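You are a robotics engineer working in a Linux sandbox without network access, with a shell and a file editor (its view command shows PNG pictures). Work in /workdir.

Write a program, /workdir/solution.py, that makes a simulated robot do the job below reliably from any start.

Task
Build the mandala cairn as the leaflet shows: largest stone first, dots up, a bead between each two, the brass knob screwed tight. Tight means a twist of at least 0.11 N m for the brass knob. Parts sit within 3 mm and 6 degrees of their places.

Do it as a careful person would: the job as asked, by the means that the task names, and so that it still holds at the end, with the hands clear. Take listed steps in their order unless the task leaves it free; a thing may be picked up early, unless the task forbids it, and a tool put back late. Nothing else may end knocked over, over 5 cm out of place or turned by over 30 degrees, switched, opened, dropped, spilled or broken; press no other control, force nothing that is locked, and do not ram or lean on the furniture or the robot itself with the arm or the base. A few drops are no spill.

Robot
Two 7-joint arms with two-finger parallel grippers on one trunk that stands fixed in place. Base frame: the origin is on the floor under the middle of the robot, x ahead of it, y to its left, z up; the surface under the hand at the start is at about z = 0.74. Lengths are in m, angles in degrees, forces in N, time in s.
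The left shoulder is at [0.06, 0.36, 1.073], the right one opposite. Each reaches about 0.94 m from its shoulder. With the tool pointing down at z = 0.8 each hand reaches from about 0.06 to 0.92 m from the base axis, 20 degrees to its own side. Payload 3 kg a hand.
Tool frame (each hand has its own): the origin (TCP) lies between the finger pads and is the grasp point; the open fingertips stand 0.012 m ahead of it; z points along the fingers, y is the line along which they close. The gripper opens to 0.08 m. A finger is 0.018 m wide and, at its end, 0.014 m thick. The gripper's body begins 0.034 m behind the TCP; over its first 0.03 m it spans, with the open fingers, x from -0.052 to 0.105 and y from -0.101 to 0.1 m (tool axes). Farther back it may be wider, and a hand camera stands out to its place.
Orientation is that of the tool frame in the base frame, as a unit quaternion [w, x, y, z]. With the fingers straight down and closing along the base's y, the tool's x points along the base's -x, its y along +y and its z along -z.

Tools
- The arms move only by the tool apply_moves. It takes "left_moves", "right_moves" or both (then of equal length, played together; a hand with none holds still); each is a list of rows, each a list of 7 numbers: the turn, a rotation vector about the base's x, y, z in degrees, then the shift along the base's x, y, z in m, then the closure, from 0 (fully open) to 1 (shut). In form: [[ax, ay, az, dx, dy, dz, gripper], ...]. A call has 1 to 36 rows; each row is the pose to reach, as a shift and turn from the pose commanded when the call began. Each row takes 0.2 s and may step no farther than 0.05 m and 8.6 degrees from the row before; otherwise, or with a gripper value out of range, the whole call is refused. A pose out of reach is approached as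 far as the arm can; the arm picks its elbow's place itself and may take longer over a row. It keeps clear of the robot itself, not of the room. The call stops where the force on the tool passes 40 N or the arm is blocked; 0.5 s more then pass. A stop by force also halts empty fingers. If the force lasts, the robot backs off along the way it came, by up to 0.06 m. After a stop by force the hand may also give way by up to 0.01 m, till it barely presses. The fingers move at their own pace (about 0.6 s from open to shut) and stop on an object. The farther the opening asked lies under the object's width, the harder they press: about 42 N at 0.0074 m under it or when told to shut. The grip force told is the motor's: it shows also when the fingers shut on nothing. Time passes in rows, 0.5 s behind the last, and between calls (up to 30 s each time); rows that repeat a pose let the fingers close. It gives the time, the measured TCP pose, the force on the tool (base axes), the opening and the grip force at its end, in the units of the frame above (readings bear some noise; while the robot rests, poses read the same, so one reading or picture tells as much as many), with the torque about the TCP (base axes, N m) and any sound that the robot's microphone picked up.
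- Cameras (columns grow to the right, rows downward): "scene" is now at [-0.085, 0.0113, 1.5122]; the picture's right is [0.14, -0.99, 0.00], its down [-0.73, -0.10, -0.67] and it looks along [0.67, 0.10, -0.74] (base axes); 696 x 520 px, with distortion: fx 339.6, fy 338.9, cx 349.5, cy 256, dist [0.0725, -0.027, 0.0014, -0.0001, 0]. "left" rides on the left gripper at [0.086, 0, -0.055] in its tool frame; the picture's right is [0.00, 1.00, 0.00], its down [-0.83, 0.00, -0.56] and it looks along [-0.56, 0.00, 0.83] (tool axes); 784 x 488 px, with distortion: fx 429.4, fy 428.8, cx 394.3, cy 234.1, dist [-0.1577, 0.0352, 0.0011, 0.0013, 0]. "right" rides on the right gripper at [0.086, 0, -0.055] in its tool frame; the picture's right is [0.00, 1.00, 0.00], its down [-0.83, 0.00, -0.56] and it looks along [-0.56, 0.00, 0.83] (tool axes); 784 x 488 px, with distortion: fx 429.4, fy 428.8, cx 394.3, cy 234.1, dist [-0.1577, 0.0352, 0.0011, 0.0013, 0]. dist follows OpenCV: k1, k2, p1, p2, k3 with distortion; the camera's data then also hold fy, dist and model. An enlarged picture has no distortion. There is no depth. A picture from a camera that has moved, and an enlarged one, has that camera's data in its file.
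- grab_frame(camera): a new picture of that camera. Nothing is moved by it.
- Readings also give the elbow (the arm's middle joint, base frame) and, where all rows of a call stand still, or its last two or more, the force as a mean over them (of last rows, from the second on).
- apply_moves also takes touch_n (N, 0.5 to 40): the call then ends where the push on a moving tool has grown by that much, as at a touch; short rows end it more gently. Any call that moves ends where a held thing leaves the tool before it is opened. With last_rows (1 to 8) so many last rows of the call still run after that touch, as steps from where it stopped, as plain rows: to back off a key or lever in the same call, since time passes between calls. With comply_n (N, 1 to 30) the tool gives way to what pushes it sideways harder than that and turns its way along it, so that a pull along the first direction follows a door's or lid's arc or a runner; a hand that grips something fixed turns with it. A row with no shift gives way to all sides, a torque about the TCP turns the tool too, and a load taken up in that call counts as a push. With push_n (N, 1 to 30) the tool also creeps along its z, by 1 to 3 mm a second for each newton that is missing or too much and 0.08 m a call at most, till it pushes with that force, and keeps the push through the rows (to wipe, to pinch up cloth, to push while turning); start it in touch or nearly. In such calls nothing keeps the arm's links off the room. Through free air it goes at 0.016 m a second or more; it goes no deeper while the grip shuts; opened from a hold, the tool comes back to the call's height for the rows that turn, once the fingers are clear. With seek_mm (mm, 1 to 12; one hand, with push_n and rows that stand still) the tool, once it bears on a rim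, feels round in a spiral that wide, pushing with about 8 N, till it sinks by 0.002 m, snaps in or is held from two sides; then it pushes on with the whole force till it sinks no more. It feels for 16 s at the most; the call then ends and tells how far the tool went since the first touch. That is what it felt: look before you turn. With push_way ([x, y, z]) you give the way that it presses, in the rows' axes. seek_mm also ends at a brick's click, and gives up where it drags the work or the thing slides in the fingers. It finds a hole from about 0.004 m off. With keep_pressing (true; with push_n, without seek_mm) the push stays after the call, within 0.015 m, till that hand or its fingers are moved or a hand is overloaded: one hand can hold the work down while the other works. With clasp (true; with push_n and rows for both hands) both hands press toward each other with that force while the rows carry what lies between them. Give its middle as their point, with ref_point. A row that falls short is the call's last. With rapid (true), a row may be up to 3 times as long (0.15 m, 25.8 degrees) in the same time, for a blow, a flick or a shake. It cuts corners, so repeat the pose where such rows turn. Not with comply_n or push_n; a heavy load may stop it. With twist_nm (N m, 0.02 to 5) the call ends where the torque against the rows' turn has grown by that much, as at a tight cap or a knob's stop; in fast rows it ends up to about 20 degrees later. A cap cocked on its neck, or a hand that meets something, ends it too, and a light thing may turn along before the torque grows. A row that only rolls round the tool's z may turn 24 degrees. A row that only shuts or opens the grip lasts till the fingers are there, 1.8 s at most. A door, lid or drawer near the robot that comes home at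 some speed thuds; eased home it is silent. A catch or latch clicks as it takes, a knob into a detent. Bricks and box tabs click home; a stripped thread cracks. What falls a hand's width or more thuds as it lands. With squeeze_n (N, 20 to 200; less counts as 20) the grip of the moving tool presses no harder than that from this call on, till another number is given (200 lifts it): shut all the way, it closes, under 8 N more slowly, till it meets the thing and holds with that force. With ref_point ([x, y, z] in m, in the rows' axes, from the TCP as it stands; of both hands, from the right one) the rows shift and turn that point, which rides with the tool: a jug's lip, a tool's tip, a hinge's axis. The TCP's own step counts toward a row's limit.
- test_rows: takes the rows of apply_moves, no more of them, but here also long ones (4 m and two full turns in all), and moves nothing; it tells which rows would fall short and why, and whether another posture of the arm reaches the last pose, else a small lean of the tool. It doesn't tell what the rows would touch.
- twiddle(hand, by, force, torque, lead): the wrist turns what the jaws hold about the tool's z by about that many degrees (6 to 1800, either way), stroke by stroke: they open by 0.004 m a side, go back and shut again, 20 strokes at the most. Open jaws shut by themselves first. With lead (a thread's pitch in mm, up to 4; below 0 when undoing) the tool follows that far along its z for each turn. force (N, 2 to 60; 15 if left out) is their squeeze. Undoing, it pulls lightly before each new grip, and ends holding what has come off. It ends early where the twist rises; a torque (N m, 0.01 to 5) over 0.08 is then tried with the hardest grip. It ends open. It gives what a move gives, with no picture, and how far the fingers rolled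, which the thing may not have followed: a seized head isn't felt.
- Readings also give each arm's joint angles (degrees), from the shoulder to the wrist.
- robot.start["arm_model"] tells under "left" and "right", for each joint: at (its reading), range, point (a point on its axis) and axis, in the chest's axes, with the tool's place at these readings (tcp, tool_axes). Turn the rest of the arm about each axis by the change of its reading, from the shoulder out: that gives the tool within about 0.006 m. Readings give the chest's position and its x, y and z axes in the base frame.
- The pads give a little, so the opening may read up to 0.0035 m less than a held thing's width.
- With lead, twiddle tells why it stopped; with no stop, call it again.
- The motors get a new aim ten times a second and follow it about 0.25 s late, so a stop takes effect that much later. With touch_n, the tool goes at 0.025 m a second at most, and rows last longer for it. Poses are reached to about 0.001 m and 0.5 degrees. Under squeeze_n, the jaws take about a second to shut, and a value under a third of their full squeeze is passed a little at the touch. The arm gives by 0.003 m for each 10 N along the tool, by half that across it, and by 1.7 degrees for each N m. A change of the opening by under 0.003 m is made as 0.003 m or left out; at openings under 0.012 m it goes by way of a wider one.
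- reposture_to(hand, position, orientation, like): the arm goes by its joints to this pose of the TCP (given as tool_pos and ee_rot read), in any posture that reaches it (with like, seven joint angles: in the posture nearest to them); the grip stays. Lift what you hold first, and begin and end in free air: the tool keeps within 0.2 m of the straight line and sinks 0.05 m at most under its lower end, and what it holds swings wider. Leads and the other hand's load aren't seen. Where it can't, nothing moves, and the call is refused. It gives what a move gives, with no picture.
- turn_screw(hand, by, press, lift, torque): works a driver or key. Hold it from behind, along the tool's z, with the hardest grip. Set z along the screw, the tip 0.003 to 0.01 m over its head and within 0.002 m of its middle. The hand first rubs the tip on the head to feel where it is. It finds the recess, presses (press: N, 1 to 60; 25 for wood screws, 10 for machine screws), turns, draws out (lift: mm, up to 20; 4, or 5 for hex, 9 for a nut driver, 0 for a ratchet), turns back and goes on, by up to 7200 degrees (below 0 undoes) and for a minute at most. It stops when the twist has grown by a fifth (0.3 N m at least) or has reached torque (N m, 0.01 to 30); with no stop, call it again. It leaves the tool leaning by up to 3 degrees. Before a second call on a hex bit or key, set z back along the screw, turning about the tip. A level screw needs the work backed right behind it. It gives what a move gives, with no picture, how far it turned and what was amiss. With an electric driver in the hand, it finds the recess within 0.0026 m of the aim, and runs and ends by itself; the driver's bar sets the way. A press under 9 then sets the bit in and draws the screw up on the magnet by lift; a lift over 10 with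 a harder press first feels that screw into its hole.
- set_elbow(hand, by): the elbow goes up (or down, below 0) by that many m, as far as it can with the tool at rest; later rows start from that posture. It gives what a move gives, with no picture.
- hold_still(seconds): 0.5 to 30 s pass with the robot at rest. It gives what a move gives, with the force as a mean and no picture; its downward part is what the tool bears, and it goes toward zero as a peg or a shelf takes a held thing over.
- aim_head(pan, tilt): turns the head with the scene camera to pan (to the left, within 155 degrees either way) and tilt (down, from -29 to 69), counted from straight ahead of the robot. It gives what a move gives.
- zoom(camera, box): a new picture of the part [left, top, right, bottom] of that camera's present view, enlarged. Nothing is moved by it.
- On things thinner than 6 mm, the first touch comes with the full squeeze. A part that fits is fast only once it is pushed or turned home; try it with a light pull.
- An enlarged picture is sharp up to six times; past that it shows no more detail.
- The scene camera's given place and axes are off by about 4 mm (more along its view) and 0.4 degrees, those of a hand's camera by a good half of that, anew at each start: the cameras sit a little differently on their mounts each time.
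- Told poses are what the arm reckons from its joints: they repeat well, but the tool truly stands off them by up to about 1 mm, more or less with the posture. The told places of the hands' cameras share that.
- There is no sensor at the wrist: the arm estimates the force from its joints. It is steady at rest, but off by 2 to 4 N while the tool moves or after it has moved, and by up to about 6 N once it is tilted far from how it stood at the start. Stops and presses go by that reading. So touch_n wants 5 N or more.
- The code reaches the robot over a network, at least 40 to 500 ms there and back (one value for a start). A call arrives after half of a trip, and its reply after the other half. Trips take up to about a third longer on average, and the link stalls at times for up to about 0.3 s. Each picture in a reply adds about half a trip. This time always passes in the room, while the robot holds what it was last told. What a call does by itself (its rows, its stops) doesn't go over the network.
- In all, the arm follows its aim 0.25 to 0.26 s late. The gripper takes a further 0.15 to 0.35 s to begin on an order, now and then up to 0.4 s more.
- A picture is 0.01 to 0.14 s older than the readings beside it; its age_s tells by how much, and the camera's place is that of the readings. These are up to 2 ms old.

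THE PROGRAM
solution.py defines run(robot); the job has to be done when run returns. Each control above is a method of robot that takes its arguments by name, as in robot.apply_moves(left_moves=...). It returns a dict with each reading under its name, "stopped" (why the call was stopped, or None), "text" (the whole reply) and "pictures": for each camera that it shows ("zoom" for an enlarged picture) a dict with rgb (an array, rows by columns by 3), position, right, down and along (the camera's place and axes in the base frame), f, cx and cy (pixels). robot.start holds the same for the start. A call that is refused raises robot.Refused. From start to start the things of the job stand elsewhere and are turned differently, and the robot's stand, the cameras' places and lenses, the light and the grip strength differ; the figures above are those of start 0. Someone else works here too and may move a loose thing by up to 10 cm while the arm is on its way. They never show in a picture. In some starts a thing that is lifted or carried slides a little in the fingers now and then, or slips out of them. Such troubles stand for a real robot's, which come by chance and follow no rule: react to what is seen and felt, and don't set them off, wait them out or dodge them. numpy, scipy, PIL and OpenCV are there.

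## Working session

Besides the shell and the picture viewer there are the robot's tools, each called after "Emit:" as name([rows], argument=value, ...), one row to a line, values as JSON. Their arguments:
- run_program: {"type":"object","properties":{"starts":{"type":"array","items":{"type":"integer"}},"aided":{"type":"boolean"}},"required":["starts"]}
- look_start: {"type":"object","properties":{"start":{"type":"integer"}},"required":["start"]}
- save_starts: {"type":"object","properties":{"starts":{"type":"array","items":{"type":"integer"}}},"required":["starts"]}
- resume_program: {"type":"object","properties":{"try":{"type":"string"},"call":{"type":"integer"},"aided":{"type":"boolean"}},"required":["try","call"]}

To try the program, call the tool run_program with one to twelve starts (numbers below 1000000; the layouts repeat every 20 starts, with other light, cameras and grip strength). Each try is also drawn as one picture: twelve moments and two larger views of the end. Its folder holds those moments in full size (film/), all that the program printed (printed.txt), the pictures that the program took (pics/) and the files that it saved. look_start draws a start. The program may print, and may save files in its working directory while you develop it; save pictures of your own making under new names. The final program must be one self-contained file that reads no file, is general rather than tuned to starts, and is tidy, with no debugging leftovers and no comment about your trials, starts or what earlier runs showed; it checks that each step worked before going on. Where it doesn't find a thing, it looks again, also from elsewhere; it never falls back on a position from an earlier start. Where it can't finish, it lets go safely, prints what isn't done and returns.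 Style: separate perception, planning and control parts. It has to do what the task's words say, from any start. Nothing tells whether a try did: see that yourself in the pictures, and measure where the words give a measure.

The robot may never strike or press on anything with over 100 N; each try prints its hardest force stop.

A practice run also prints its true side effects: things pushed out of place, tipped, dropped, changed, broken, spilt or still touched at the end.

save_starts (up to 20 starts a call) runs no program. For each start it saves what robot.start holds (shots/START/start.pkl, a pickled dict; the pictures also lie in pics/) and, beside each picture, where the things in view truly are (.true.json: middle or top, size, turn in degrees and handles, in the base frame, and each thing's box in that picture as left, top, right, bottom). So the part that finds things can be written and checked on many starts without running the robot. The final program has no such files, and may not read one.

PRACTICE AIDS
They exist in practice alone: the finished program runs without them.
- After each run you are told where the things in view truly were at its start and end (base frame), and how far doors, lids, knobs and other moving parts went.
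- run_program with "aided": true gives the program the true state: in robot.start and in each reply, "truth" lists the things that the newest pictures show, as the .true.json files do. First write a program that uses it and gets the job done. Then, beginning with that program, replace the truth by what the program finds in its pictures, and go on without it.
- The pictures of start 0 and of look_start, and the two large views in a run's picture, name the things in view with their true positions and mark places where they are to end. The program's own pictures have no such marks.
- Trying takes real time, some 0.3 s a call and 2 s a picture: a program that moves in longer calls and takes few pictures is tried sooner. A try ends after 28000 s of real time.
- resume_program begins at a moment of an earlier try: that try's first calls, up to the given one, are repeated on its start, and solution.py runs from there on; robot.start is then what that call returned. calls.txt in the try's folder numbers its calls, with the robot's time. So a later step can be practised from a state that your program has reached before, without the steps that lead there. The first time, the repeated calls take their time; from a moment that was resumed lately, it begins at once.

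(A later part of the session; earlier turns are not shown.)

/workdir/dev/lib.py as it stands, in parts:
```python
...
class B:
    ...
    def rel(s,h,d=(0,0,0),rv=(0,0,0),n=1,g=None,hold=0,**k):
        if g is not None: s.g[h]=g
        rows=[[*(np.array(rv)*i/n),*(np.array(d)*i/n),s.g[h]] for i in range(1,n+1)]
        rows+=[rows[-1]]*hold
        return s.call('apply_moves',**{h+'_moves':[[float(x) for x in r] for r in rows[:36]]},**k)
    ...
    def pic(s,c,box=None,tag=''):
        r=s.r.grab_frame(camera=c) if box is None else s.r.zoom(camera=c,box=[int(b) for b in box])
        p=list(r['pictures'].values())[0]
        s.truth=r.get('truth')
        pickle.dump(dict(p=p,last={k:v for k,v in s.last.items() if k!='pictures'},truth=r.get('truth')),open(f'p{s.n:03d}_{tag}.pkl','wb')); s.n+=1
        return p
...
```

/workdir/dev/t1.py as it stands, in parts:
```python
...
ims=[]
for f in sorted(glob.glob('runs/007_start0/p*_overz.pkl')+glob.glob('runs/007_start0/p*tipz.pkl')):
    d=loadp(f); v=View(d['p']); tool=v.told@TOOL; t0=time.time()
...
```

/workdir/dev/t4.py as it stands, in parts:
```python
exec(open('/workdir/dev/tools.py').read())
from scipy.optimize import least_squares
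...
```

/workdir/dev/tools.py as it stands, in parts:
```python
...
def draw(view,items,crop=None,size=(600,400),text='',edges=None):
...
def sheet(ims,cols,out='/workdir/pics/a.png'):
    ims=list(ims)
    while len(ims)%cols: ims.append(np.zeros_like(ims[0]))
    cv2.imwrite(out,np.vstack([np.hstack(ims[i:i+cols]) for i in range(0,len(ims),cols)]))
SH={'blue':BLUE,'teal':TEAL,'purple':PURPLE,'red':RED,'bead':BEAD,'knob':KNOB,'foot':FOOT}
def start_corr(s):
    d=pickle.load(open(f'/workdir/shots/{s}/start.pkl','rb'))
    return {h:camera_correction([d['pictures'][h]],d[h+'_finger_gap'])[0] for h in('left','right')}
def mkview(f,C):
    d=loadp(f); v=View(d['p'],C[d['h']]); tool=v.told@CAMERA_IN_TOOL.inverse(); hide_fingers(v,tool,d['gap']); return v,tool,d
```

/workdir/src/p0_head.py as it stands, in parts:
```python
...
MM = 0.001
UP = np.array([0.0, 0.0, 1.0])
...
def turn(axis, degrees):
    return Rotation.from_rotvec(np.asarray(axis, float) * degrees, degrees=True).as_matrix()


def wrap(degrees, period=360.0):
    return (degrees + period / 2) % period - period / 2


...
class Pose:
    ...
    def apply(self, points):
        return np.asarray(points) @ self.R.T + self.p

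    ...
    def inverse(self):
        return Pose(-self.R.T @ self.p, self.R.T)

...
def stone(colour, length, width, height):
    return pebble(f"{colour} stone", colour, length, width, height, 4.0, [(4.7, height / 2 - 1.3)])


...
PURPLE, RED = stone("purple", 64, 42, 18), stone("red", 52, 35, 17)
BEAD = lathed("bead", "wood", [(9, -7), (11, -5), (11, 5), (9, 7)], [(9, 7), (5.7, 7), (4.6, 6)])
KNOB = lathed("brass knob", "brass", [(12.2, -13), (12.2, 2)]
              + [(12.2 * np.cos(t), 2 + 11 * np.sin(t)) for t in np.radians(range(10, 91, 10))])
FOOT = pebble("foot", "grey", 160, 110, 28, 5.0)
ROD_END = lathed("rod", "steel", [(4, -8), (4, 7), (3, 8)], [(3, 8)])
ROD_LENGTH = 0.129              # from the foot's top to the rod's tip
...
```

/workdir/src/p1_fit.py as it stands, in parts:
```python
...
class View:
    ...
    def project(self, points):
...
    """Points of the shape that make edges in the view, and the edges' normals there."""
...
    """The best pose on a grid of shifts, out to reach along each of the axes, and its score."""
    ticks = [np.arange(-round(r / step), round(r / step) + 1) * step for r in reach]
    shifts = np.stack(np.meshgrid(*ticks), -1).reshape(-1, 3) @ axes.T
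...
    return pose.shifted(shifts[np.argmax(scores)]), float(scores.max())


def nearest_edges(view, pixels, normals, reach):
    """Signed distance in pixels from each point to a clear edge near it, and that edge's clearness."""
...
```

View /workdir/pics/a.png

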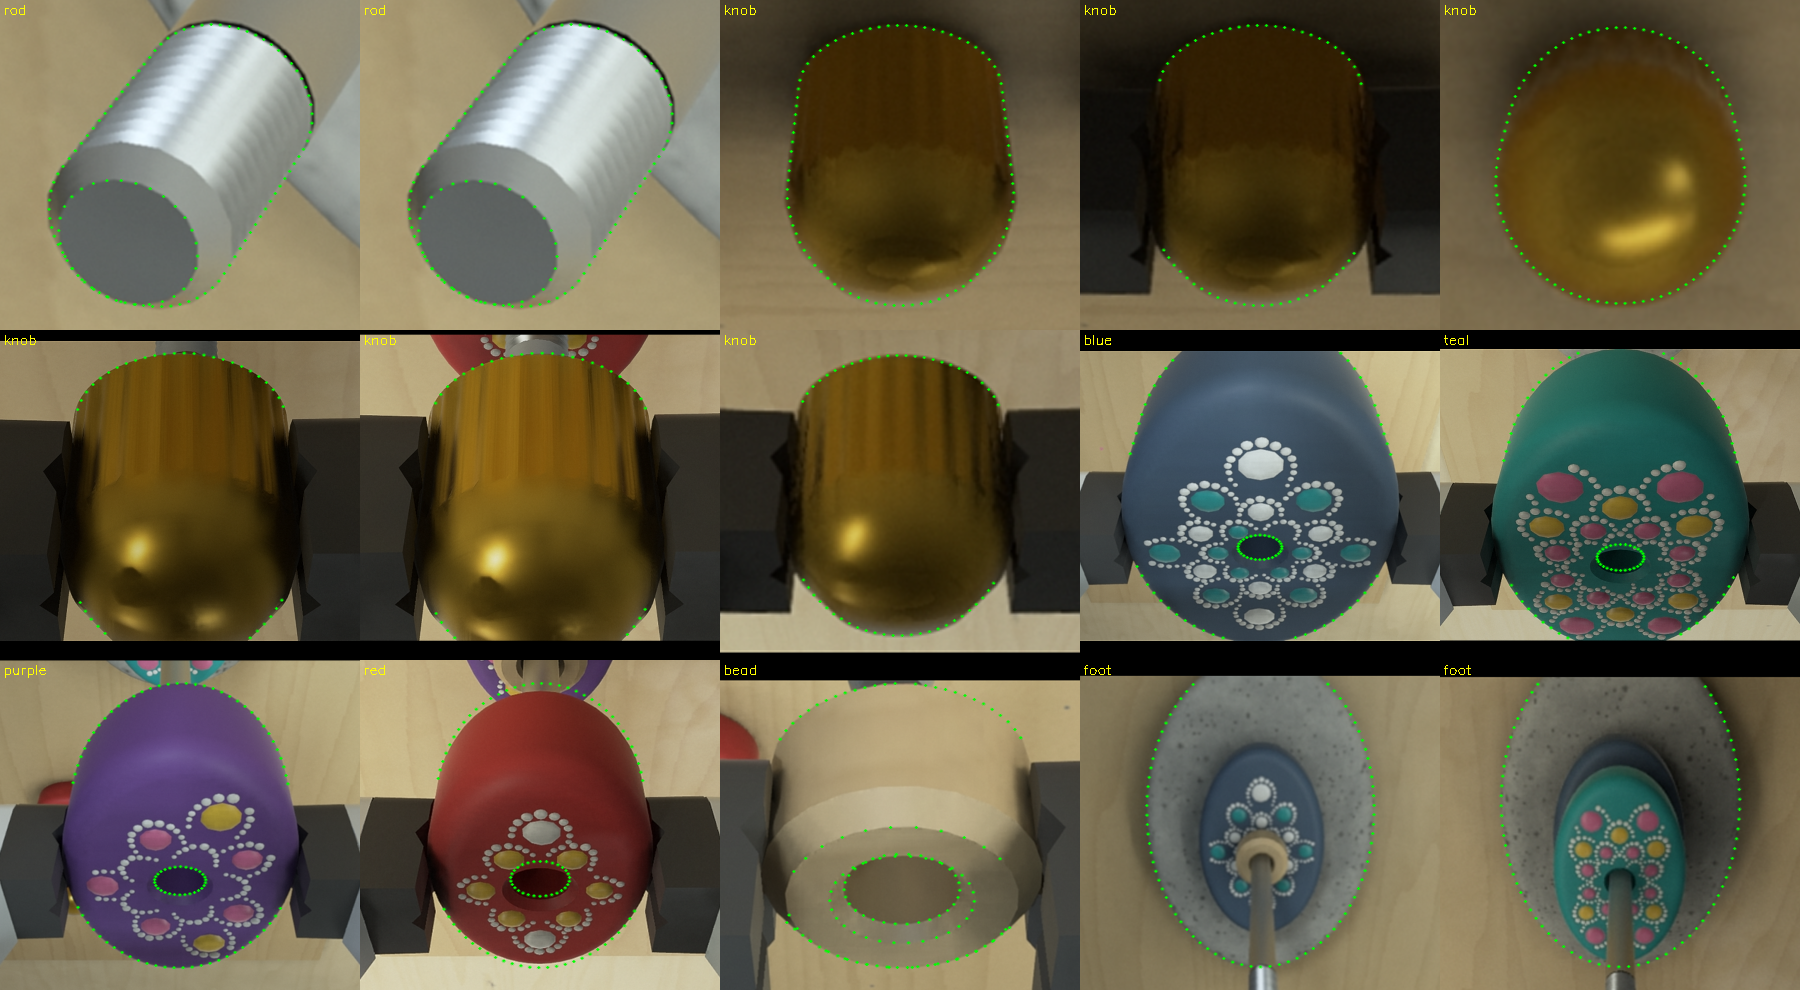

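```bash
cd /workdir; python3 - <<'E'
s=open('/workdir/src/p0_head.py').read()
s=s.replace('[(4.7, height / 2 - 1.3)]','[(4.5, height / 2 - 1)]').replace('[(9, 7), (5.7, 7), (4.6, 6)]','[(9, 7), (5.5, 7), (4.5, 6)]')
s=s.replace('''[(12.2, -13), (12.2, 2)]
              + [(12.2 * np.cos(t), 2 + 11 * np.sin(t)) for t in np.radians(range(10, 91, 10))])''','''[(11.5, -13), (12.4, -12)]
              + [(12.4 * np.cos(t), 1 + 12 * np.sin(t)) for t in np.radians(range(0, 91, 10))])''')
s=s.replace('[(4, -8), (4, 7), (3, 8)], [(3, 8)]','[(4, -8), (4, 6.1), (3, 8)], [(3, 8)]')
open('/workdir/src/p0_head.py','w').write(s)
E
cat > dev/t5.py <<'E'
exec(open('/workdir/dev/tools.py').read())
C=start_corr(0); ims=[]
for f in sorted(glob.glob('runs/007_start0/p*_overz.pkl')+glob.glob('runs/007_start0/p*gripz.pkl'))[2:]+glob.glob('runs/006_start0/*7knob_[nog]*.pkl'):
    v,tool,d=mkview(f,C); sh=[s for k,s in SH.items() if k in f][0]
    p0=Pose(tool.p+UP*(sh.height/2-.016),turn(UP,tool.yaw))
    p,sc=search(sh,p0,[v],[.005,.001,.005],.0007,tool.R)
    p,s=fit(sh,p,[v],[.003,.003,.003,3,4,4],2*MM)
    P,N=edges_of(sh,p,v,180); gap,cl=nearest_edges(v,v.project(p.apply(P)),N,6.)
    print(f[-20:],(tool.inverse().apply(p.p)*1000).round(1),round((p.p[2]-sh.height/2)*1000,1),round(wrap(p.yaw-tool.yaw),1),round(p.tilt,1),round(sc,2),round(s,2),np.median(abs(gap)).round(2))
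    if 'knob' in f or 'red' in f or 'teal' in f: ims.append(draw(v,[(sh,p)],1.1,(360,330),f[-20:]))
sheet(ims,5)
E
python3 dev/t5.py
```

```text
p010_0blue_gripz.pkl [0.7 0.  5.5] 749.3 0.2 0.3 0.78 0.75 0.37
p013_0blue_overz.pkl [0.4 0.1 5.6] 913.9 0.2 0.4 0.8 0.77 0.33
p018_1bead_gripz.pkl [0.7 0.1 8.8] 749.5 0.2 0.5 0.76 0.95 0.37
p021_1bead_overz.pkl [0.6 0.1 9.2] 914.5 -0.0 0.4 0.61 0.89 0.44
p026_2teal_gripz.pkl [0.4 0.  6.1] 749.8 -0.0 0.5 0.83 0.62 0.9
p029_2teal_overz.pkl [0.3 0.  6.2] 914.6 0.0 0.5 0.85 0.59 0.98
p034_3bead_gripz.pkl [0.2 0.1 8.7] 750.1 -0.0 0.5 0.75 0.93 0.4
p037_3bead_overz.pkl [0.  0.1 8.8] 913.8 -0.1 0.7 0.74 0.95 0.46
42_4purple_gripz.pkl [1.  0.1 6.3] 749.4 -0.4 0.2 0.81 0.61 0.94
45_4purple_gripz.pkl [1.  0.1 7. ] 749.3 -0.7 0.3 0.81 0.65 0.86
48_4purple_overz.pkl [0.8 0.1 7.1] 913.8 -0.7 0.5 0.8 0.65 0.65
p053_5bead_gripz.pkl [0.8 0.  8.5] 749.7 0.3 0.5 0.77 0.93 0.41
p056_5bead_overz.pkl [0.7 0.1 9.1] 913.6 -0.1 0.2 0.59 0.88 0.39
/p061_6red_gripz.pkl [ 0.8 -0.   7.3] 749.8 -0.4 0.5 0.83 0.77 0.49
/p064_6red_overz.pkl [0.4 0.  7.7] 913.7 -0.3 1.4 0.86 0.8 0.35
p069_7knob_gripz.pkl [0.  0.  1.8] 749.4 0.0 2.5 0.87 0.94 0.49
p072_7knob_overz.pkl [-0.1  0.1  1.9] 914.7 -0.0 2.4 0.87 1.0 0.64
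/p064_7knob_over.pkl [-0.4 -0.   3.1] 914.4 -0.0 0.7 0.85 0.94 0.27
/p063_7knob_near.pkl [-0.4 -0.   3.1] 954.6 0.2 0.5 0.87 0.98 0.26
/p062_7knob_grip.pkl [-2.3 -0.1  5.1] 747.6 0.0 3.7 0.83 0.77 0.57
p065_7knob_overz.pkl [-0.5  0.   3.1] 914.5 -0.1 2.4 0.89 0.92 0.6
```

View /workdir/pics/a.png

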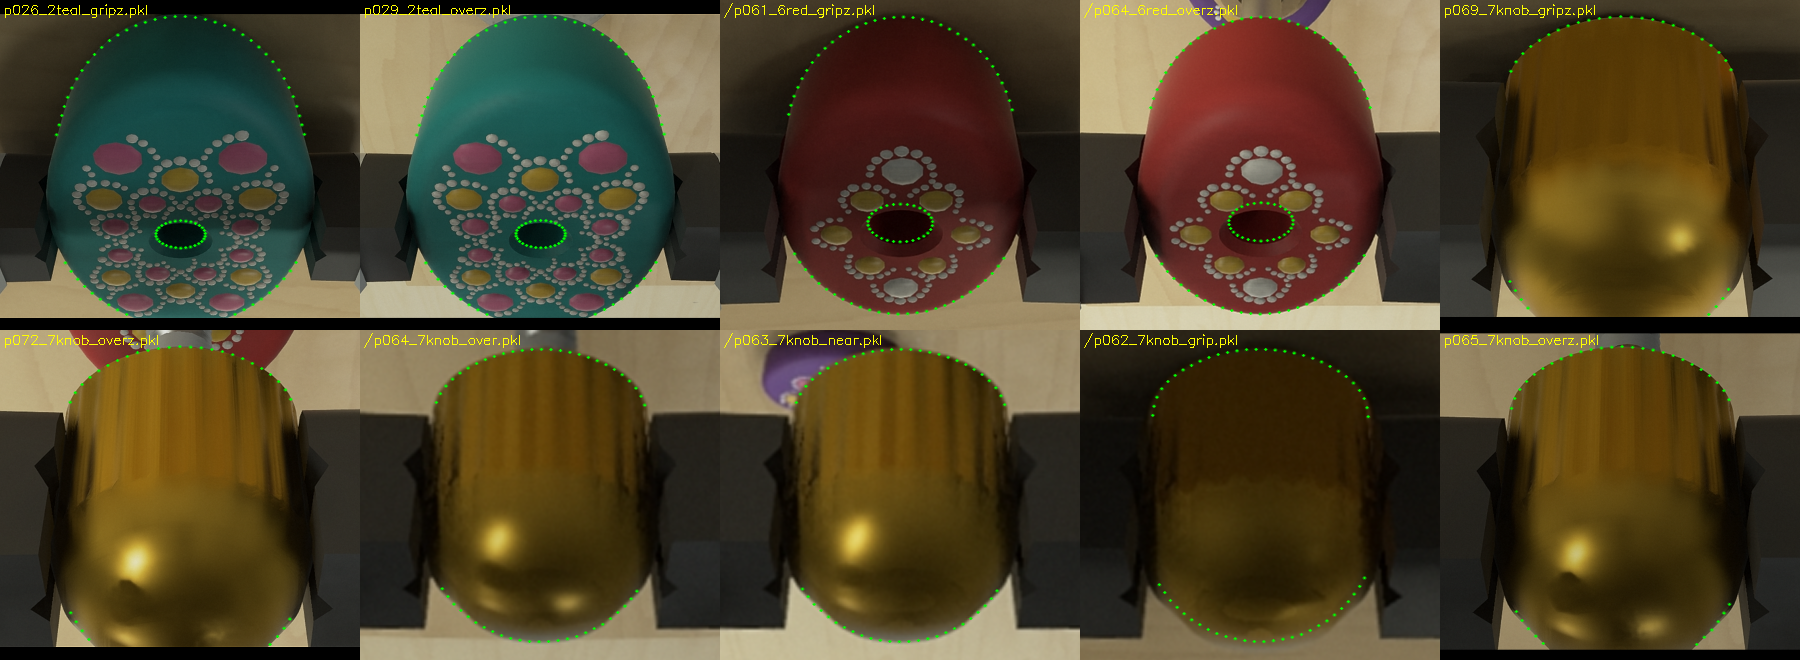

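```bash
cd /workdir; sed -i 's/\[(4.5, height \/ 2 - 1)\]/[(4.5, height \/ 2 - 1.3)]/' src/p0_head.py; cat dev/lib.py > solution.py; cat >> solution.py <<'E'
def run(robot):
    b=B(robot); h='right'; b.last=robot.hold_still(seconds=0.5); b.g[h]=1-0.039/0.08
    def tr(tag):
        b.pic(h,tag=tag); return [(t['name'][8:11],t['yaw']) for t in b.truth if abs(t['centre'][1]-0.109)<0.02 and ('knob' in t['name'] or 'red' in t['name'])]
    b.rel(h,[0,0,0.0035],rv=[0,0,100],n=6)
    b.rel(h,rv=[0,0,-8],n=2); print('free',b.last[h+'_wrist_torque'][2])
    b.rel(h,rv=[0,0,-4],n=1); print('free',b.last[h+'_wrist_torque'][2])
    b.rel(h,g=1,hold=3,squeeze_n=200); print('grip',b.last[h+'_gripper_force'],b.last[h+'_wrist_torque'][2],tr('g'))
    for k in range(13):
        b.rel(h,rv=[0,0,-4],n=1); print(-4*(k+1),b.last[h+'_wrist_torque'][2],tr('s'))
    b.rel(h,g=0.5,hold=3); print('open',b.last[h+'_wrist_torque'][2],tr('o'))
    b.rel(h,rv=[0,0,-4],n=1); print('free',b.last[h+'_wrist_torque'][2])
E
```

```text
(no output)
```

Emit:
resume_program(try="runs/008_start0", call=199, aided=true)

```text
start 0: the program ran to its end; ended at 436 s after 35 calls; force stops 0; side effects: none; picture: runs/011_start0/film.png
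truly, at the start (base frame, m): drilled blue stone middle [0.544, 0.307, 0.759], turned 136.0 degrees; wooden bead middle [0.653, 0.299, 0.756], turned -90.0 degrees; drilled teal stone middle [0.643, -0.171, 0.758], turned 10.0 degrees; wooden bead middle [0.633, -0.079, 0.756], turned -136.0 degrees; drilled purple stone middle [0.643, 0.389, 0.758], turned 5.0 degrees; wooden bead middle [0.543, 0.389, 0.756], turned -90.0 degrees; drilled red stone middle [0.553, -0.081, 0.757], turned -10.0 degrees; brass knob middle [0.543, -0.171, 0.762], turned -90.0 degrees; cairn foot middle [0.613, 0.109, 0.827], turned -90.0 degrees; cairn work board middle [0.593, 0.109, 0.744], turned -90.0 degrees
truly, at the end (base frame, m): drilled blue stone middle [0.613, 0.109, 0.787], turned 91.0 degrees; drilled teal stone middle [0.613, 0.108, 0.82], turned 86.0 degrees; wooden bead middle [0.613, 0.108, 0.837], turned -51.0 degrees; drilled purple stone middle [0.613, 0.109, 0.853], turned -98.0 degrees; wooden bead middle [0.613, 0.109, 0.869], turned -180.0 degrees; drilled red stone middle [0.612, 0.109, 0.884], turned 79.0 degrees; brass knob middle [0.613, 0.109, 0.905], turned -19.0 degrees; cairn foot middle [0.613, 0.109, 0.827], turned -90.0 degrees; cairn work board middle [0.593, 0.109, 0.744], turned -90.0 degrees; cairn leaflet middle [0.903, 0.19, 0.873], turned -85.0 degrees
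free 0.03
free -0.01
grip 42.4 -0.01 [('red', 89.0), ('ob', 17.0)]
-4 -0.01 [('red', 89.0), ('ob', 13.0)]
-8 -0.02 [('red', 88.0), ('ob', 9.0)]
-12 0.08 [('red', 87.0), ('ob', 5.0)]
-16 0.04 [('red', 87.0), ('ob', 1.0)]
-20 0.07 [('red', 86.0), ('ob', -3.0)]
-24 0.14 [('red', 85.0), ('ob', -7.0)]
-28 0.06 [('red', 84.0), ('ob', -11.0)]
-32 0.14 [('red', 83.0), ('ob', -12.0)]
-36 0.02 [('red', 82.0), ('ob', -13.0)]
-40 0.05 [('red', 82.0), ('ob', -13.0)]
-44 0.19 [('red', 81.0), ('ob', -13.0)]
-48 0.13 [('red', 80.0), ('ob', -16.0)]
-52 0.09 [('red', 79.0), ('ob', -19.0)]
open -0.05 [('red', 79.0), ('ob', -19.0)]
free 0.07
```

```bash
cd /workdir; ls; ls src dev runs; cat src/p0_head.py src/p1_fit.py src/p2_hand.py
```

```text
dev
pics
runs
shots
solution.py
src
start0
dev:
lib.py
mont.py
pm.py
t1.py
t2.py
t3.py
t4.py
t5.py
tools.py

runs:
002_start1
003_start0
004_start0
005_start0
006_start0
007_start0
008_start0
009_start0
011_start0

src:
p0_head.py
p1_fit.py
p2_hand.py
"""Build the mandala cairn: four stones and three beads on the rod, then the brass knob.

Perception fits the known shapes of the parts to the edges in the hand cameras' pictures.
Planning chooses grips and viewpoints. Control moves the arms and checks each step.
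Lengths are in metres and angles in degrees unless a name says otherwise.
"""
from dataclasses import dataclass, field

import cv2
import numpy as np
from scipy.spatial.transform import Rotation

MM = 0.001
UP = np.array([0.0, 0.0, 1.0])


# ======================================================================================
# Geometry and the shapes of the kit
# ======================================================================================

def turn(axis, degrees):
    return Rotation.from_rotvec(np.asarray(axis, float) * degrees, degrees=True).as_matrix()


def wrap(degrees, period=360.0):
    return (degrees + period / 2) % period - period / 2


def heading(vector):
    return float(np.degrees(np.arctan2(vector[1], vector[0])))


def level(degrees):
    """The horizontal unit vector with this heading."""
    return turn(UP, degrees)[:, 0]


@dataclass
class Pose:
    p: np.ndarray
    R: np.ndarray = field(default_factory=lambda: np.eye(3))

    def apply(self, points):
        return np.asarray(points) @ self.R.T + self.p

    def __matmul__(self, other):
        return Pose(self.apply(other.p), self.R @ other.R)

    def inverse(self):
        return Pose(-self.R.T @ self.p, self.R.T)

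    def shifted(self, shift):
        return Pose(self.p + shift, self.R)

    @property
    def yaw(self):
        return heading(self.R[:, 0])

    @property
    def tilt(self):
        return float(np.degrees(np.arccos(np.clip(self.R[2, 2], -1, 1))))


def ring(a, b, z, count=48):
    t = np.linspace(0, 2 * np.pi, count, endpoint=False)
    return np.column_stack([a * np.cos(t), b * np.sin(t), np.full(count, z)])


@dataclass
class Shape:
    """A convex body round its own z axis, with its middle at the origin."""
    name: str
    colour: str
    length: float
    width: float
    height: float
    hull: np.ndarray
    rims: tuple = ()            # (radius, z) of the circles that show on its top

    @property
    def is_round(self):
        return self.length == self.width


def pebble(name, colour, length, width, height, edge, rims=()):
    """An elliptic slab with rounded edges; sizes in millimetres."""
    rings = []
    for t in np.radians([0, 22, 45, 68, 90]):
        inset, z = edge * (1 - np.cos(t)), height / 2 - edge * (1 - np.sin(t))
        rings += [ring(length / 2 - inset, width / 2 - inset, side * z, 72) for side in (-1, 1)]
    return Shape(name, colour, length * MM, width * MM, height * MM, np.vstack(rings) * MM,
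                 tuple((r * MM, z * MM) for r, z in rims))


def lathed(name, colour, profile, rims=()):
    """A turned part from its (radius, z) profile; sizes in millimetres."""
    hull = np.vstack([ring(r, r, z) for r, z in profile]) * MM
    size = 2 * max(r for r, _ in profile) * MM
    return Shape(name, colour, size, size, float(np.ptp(hull[:, 2])), hull,
                 tuple((r * MM, z * MM) for r, z in rims))


def stone(colour, length, width, height):
    return pebble(f"{colour} stone", colour, length, width, height, 4.0, [(4.5, height / 2 - 1.3)])


BLUE, TEAL = stone("blue", 88, 56, 20), stone("teal", 76, 49, 19)
PURPLE, RED = stone("purple", 64, 42, 18), stone("red", 52, 35, 17)
BEAD = lathed("bead", "wood", [(9, -7), (11, -5), (11, 5), (9, 7)], [(9, 7), (5.5, 7), (4.5, 6)])
KNOB = lathed("brass knob", "brass", [(11.5, -13), (12.4, -12)]
              + [(12.4 * np.cos(t), 1 + 12 * np.sin(t)) for t in np.radians(range(0, 91, 10))])
FOOT = pebble("foot", "grey", 160, 110, 28, 5.0)
ROD_END = lathed("rod", "steel", [(4, -8), (4, 6.1), (3, 8)], [(3, 8)])
ROD_LENGTH = 0.129              # from the foot's top to the rod's tip
THREAD_PITCH = 1.25             # mm
STACK = (BLUE, BEAD, TEAL, BEAD, PURPLE, BEAD, RED)


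# ======================================================================================
# Perception: pictures, and fitting a shape to their edges
# ======================================================================================

class View:
    """One picture with its camera. The camera's frame is right, down, along."""

    def __init__(self, picture, correction=None):
        axes = np.column_stack([picture[k] for k in ("right", "down", "along")])
        self.told = Pose(np.array(picture["position"], float), Rotation.from_matrix(axes).as_matrix())
        self.camera = self.told @ correction if correction else self.told
        self.rgb = picture["rgb"]
        self.size = np.array(self.rgb.shape[1::-1])
        self.f = np.array([picture["f"], picture.get("fy", picture["f"])])
        self.centre = np.array([picture["cx"], picture["cy"]])
        self.dist = np.array(picture.get("dist", np.zeros(5)), float)
        self.hidden = np.zeros(self.rgb.shape[:2], np.uint8)
        self._tones, self._slopes = {}, {}

    def project(self, points):
        local = (np.asarray(points) - self.camera.p) @ self.camera.R
        x, y = np.moveaxis(local[..., :2] / np.maximum(local[..., 2:], 0.01), -1, 0)
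        k1, k2, p1, p2, k3 = self.dist
        r2 = np.minimum(x * x + y * y, 2.5)
        radial = 1 + r2 * (k1 + r2 * (k2 + r2 * k3))
        bent = np.stack([x * radial + 2 * p1 * x * y + p2 * (r2 + 2 * x * x),
                         y * radial + 2 * p2 * x * y + p1 * (r2 + 2 * y * y)], -1)
        return bent * self.f + self.centre

    def on_plane(self, pixels, z):
        """Where the rays through these pixels meet the level plane at height z."""
        flat = (np.reshape(pixels, (-1, 1, 2)) - self.centre) / self.f
        flat = cv2.undistortPoints(flat.astype(float), np.eye(3), self.dist).reshape(-1, 2)
        rays = np.column_stack([flat, np.ones(len(flat))]) @ self.camera.R.T
        return self.camera.p + rays * ((z - self.camera.p[2]) / np.minimum(rays[:, 2:], -0.05))

    def scale(self, point):
        """Pixels for a metre at this point."""
        return self.f[0] / max(float((point - self.camera.p) @ self.camera.R[:, 2]), 0.01)

    def hide(self, points):
        """Mark what lies behind the convex body with these corners as not seen."""
        outline = cv2.convexHull(np.clip(self.project(points), -4000, 4000).astype(np.int32))
        cv2.fillConvexPoly(self.hidden, outline, 1)

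    def shows(self, pixels, margin=3):
        inside = np.all((pixels >= margin) & (pixels < self.size - 1 - margin), axis=-1)
        at = np.clip(pixels, 0, self.size - 1).astype(int)
        return inside & (self.hidden[at[..., 1], at[..., 0]] == 0)

    def tones(self, blur):
        """Log brightness and the log ratios red/green and blue/green, which shade leaves alone."""
        if blur not in self._tones:
            logs = np.log(cv2.GaussianBlur(self.rgb.astype(np.float32), (0, 0), blur) + 8)
            r, g, b = cv2.split(logs)
            self._tones[blur] = cv2.merge([(r + g + b) / 3, r - g, b - g])
        return self._tones[blur]

    def steepness(self, pixels, normals, blur):
        """How large a step in tone the picture makes across these places."""
        if blur not in self._slopes:
            smooth = cv2.GaussianBlur(self.rgb.astype(np.float32), (0, 0), blur)
            gain = blur * 2.5 / 8 / (cv2.GaussianBlur(smooth, (0, 0), 2 * blur + 1) + 12)
            self._slopes[blur] = [cv2.Sobel(smooth, -1, *order) * gain for order in ((1, 0), (0, 1))]
        grid = np.ascontiguousarray(pixels, np.float32)
        along_x, along_y = (cv2.remap(s, grid, None, cv2.INTER_LINEAR) for s in self._slopes[blur])
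        step = along_x * normals[:, None, None, 0] + along_y * normals[:, None, None, 1]
        grey = step.mean(-1, keepdims=True)
        return np.sqrt(grey[..., 0] ** 2 + 3 * np.sum((step - grey) ** 2, -1))


def unit_normals(tangents):
    normals = np.column_stack([tangents[:, 1], -tangents[:, 0]])
    return normals / np.maximum(np.linalg.norm(normals, axis=1, keepdims=True), 1e-9)


def edges_of(shape, pose, view, count=90):
    """Points of the shape that make edges in the view, and the edges' normals there."""
    pixels = view.project(pose.apply(shape.hull))
    order = cv2.convexHull(pixels.astype(np.float32), returnPoints=False).ravel()
    order = np.append(order, order[0])
    run = np.append(0, np.cumsum(np.linalg.norm(np.diff(pixels[order], axis=0), axis=1)))
    marks = np.linspace(0, run[-1], count, endpoint=False)
    curves = [np.column_stack([np.interp(marks, run, column) for column in shape.hull[order].T])]
    eye = pose.inverse().apply(view.camera.p)
    if eye[2] > 0.25 * np.linalg.norm(eye):
        curves += [ring(r, r, z, count // 3) for r, z in shape.rims]
    normals = []
    for curve in curves:
        pixels = view.project(pose.apply(curve))
        normals.append(unit_normals(np.roll(pixels, -1, 0) - np.roll(pixels, 1, 0)))
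    points, normals = np.vstack(curves), np.vstack(normals)
    seen = view.shows(view.project(pose.apply(points)))
    return points[seen], normals[seen]


def blur_for(pixels):
    """The smoothing that suits a search in steps of so many pixels."""
    return float(min((1.0, 1.5, 2.5, 4.0, 6.0), key=lambda blur: abs(blur - pixels)))


def edge_score(shape, pose, views, shifts, step, edges=edges_of):
    """For each shift of the pose: how well the shape's edges lie on edges of the pictures (0 to 1)."""
    total, count = np.zeros(len(shifts)), 0
    for view in views:
        points, normals = edges(shape, pose, view)
        if len(points):
            pixels = view.project(pose.apply(points)[:, None] + shifts)
            steep = view.steepness(pixels, normals, blur_for(0.6 * step * view.scale(pose.p)))
            total += np.sum(steep / (steep + 0.12), axis=0)
            count += len(points)
    return total / max(count, 1)


def search(shape, pose, views, reach, step, axes=np.eye(3), edges=edges_of):
    """The best pose on a grid of shifts, out to reach along each of the axes, and its score."""
    ticks = [np.arange(-round(r / step), round(r / step) + 1) * step for r in reach]
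    shifts = np.stack(np.meshgrid(*ticks), -1).reshape(-1, 3) @ axes.T
    scores = edge_score(shape, pose, views, shifts, step, edges)
    return pose.shifted(shifts[np.argmax(scores)]), float(scores.max())


def nearest_edges(view, pixels, normals, reach):
    """Signed distance in pixels from each point to a clear edge near it, and that edge's clearness."""
    offsets = np.linspace(-reach, reach, 25)
    steep = view.steepness(pixels[:, None] + normals[:, None] * offsets[:, None], normals,
                           blur_for(reach / 6))
    middle, before, after = steep[:, 1:-1], steep[:, :-2], steep[:, 2:]
    clear = middle / (middle + 0.06) * (middle >= before) * (middle > after)
    best = np.argmax(clear * np.exp(-(offsets[1:-1] / reach) ** 2), axis=1)
    at = np.arange(len(best)), best
    bend = np.minimum(before[at] + after[at] - 2 * middle[at], -1e-6)
    between = np.clip(0.5 * (before[at] - after[at]) / bend, -0.5, 0.5)
    return offsets[1:-1][best] + between * (offsets[1] - offsets[0]), clear[at]


def nudged(pose, change):
    return Pose(pose.p + change[:3], Rotation.from_rotvec(change[3:]).as_matrix() @ pose.R)


def fit(shape, pose, views, doubt, reach=2 * MM, edges=edges_of):
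    """Pull the pose onto the pictures' edges.

    doubt gives how far the first pose may be off: three shifts and three turns about the base's
    axes. Returns the pose and the share of the shape's edges that the pictures bear out.
    """
    doubt = np.maximum(np.append(doubt[:3], np.radians(doubt[3:])), 1e-7)
    moved, support = np.zeros(6), 0.0
    for share in (1.0, 1.0, 0.7, 0.5, 0.35, 0.25, 0.2, 0.2):
        slopes, gaps, clearness, widths = [], [], [], []
        for view in views:
            points, normals = edges(shape, pose, view)
            if len(points) < 8:
                continue
            pixels = view.project(pose.apply(points))
            width = max(reach * share * view.scale(pose.p), 3.0)
            gap, clear = nearest_edges(view, pixels, normals, width)
            tried = [view.project(nudged(pose, 1e-5 * e).apply(points)) - pixels for e in np.eye(6)]
            slopes.append(np.einsum("knd,nd->nk", np.array(tried) / 1e-5, normals))
            gaps.append(gap)
            clearness.append(clear)
            widths.append(np.full(len(gap), width))
        if not slopes:
            return pose, 0.0
        slope, gap, clear, width = (np.concatenate(v) for v in (slopes, gaps, clearness, widths))
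        change = np.zeros(6)
        for _ in range(4):
            miss = (gap - slope @ change) / (0.25 * width)
            weight = clear ** 2 / (1 + miss ** 2) / (0.5 * width) ** 2
            normal = slope.T @ (slope * weight[:, None]) + np.diag(doubt ** -2)
            change = np.linalg.solve(normal, slope.T @ (weight * gap) - moved / doubt ** 2)
        pose, moved = nudged(pose, change), moved + change
        support = float(np.mean((np.abs(miss) < 1.5) & (clear > 0.3)))
    return pose, support


# ======================================================================================
# Perception: the hand as its own camera sees it
# ======================================================================================

CAMERA_IN_TOOL = Pose(np.array([0.0858, 0.0, -0.0547]),
                      Rotation.from_euler("yxz", [34.25, 0, -90], degrees=True).as_matrix().T)

# Straight edges of a finger: two ends each, as x, depth behind the pad's face and z (mm).
FINGER_EDGES = np.array([[(9, 2, 8.7), (9, 12, 8.7)], [(-9, 1, -5.9), (-9, 7, -5.9)],
                         [(-8.5, 0, -5.9), (-4, 0, -5.9)], [(9, 14, -5), (9, 14, 6)],
                         [(9, 9, -5), (9, 9, 7)]]) * MM


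def both_fingers(points, gap):
    outward = np.asarray(points) + [0, gap / 2, 0]
    return [outward, outward * [1, -1, 1]]


def finger_edges(gap, pose, view):
    """Like edges_of, for the two fingers at this opening."""
    ends = np.vstack(both_fingers(FINGER_EDGES, gap))
    points = ends[:, :1] + np.linspace(0, 1, 8)[:, None] * (ends[:, 1:] - ends[:, :1])
    pixels = view.project(pose.apply(ends))
    return points.reshape(-1, 3), np.repeat(unit_normals(pixels[:, 1] - pixels[:, 0]), 8, axis=0)


def hide_fingers(view, tool, gap):
    pad = [(x, y, z) for x in (-10, 10) for y in (-0.7, 15) for z in (-7, 11)]
    shank = [(x, y, z) for x in (-11, 11) for y, z in ((7, -5), (16, -5), (10, -36), (30, -36))]
    for body in (pad, shank):
        for finger in both_fingers(np.array(body) * MM, gap):
            view.hide(tool.apply(finger))


def camera_correction(pictures, gap):
    """How the camera truly sits on its mount, from where its pictures show the open fingers."""
    views = [View(picture) for picture in pictures]
    for view in views:
        view.camera = CAMERA_IN_TOOL
    edges = lambda _, pose, view: finger_edges(gap, pose, view)
    pose, _ = search(None, Pose(np.zeros(3)), views, np.array([6, 6, 9]) * MM, 0.8 * MM,
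                     CAMERA_IN_TOOL.R, edges)
    pose, support = fit(None, pose, views, [0.003] * 3 + [0] * 3, 1.2 * MM, edges)
    return Pose(-pose.p @ CAMERA_IN_TOOL.R), support
```

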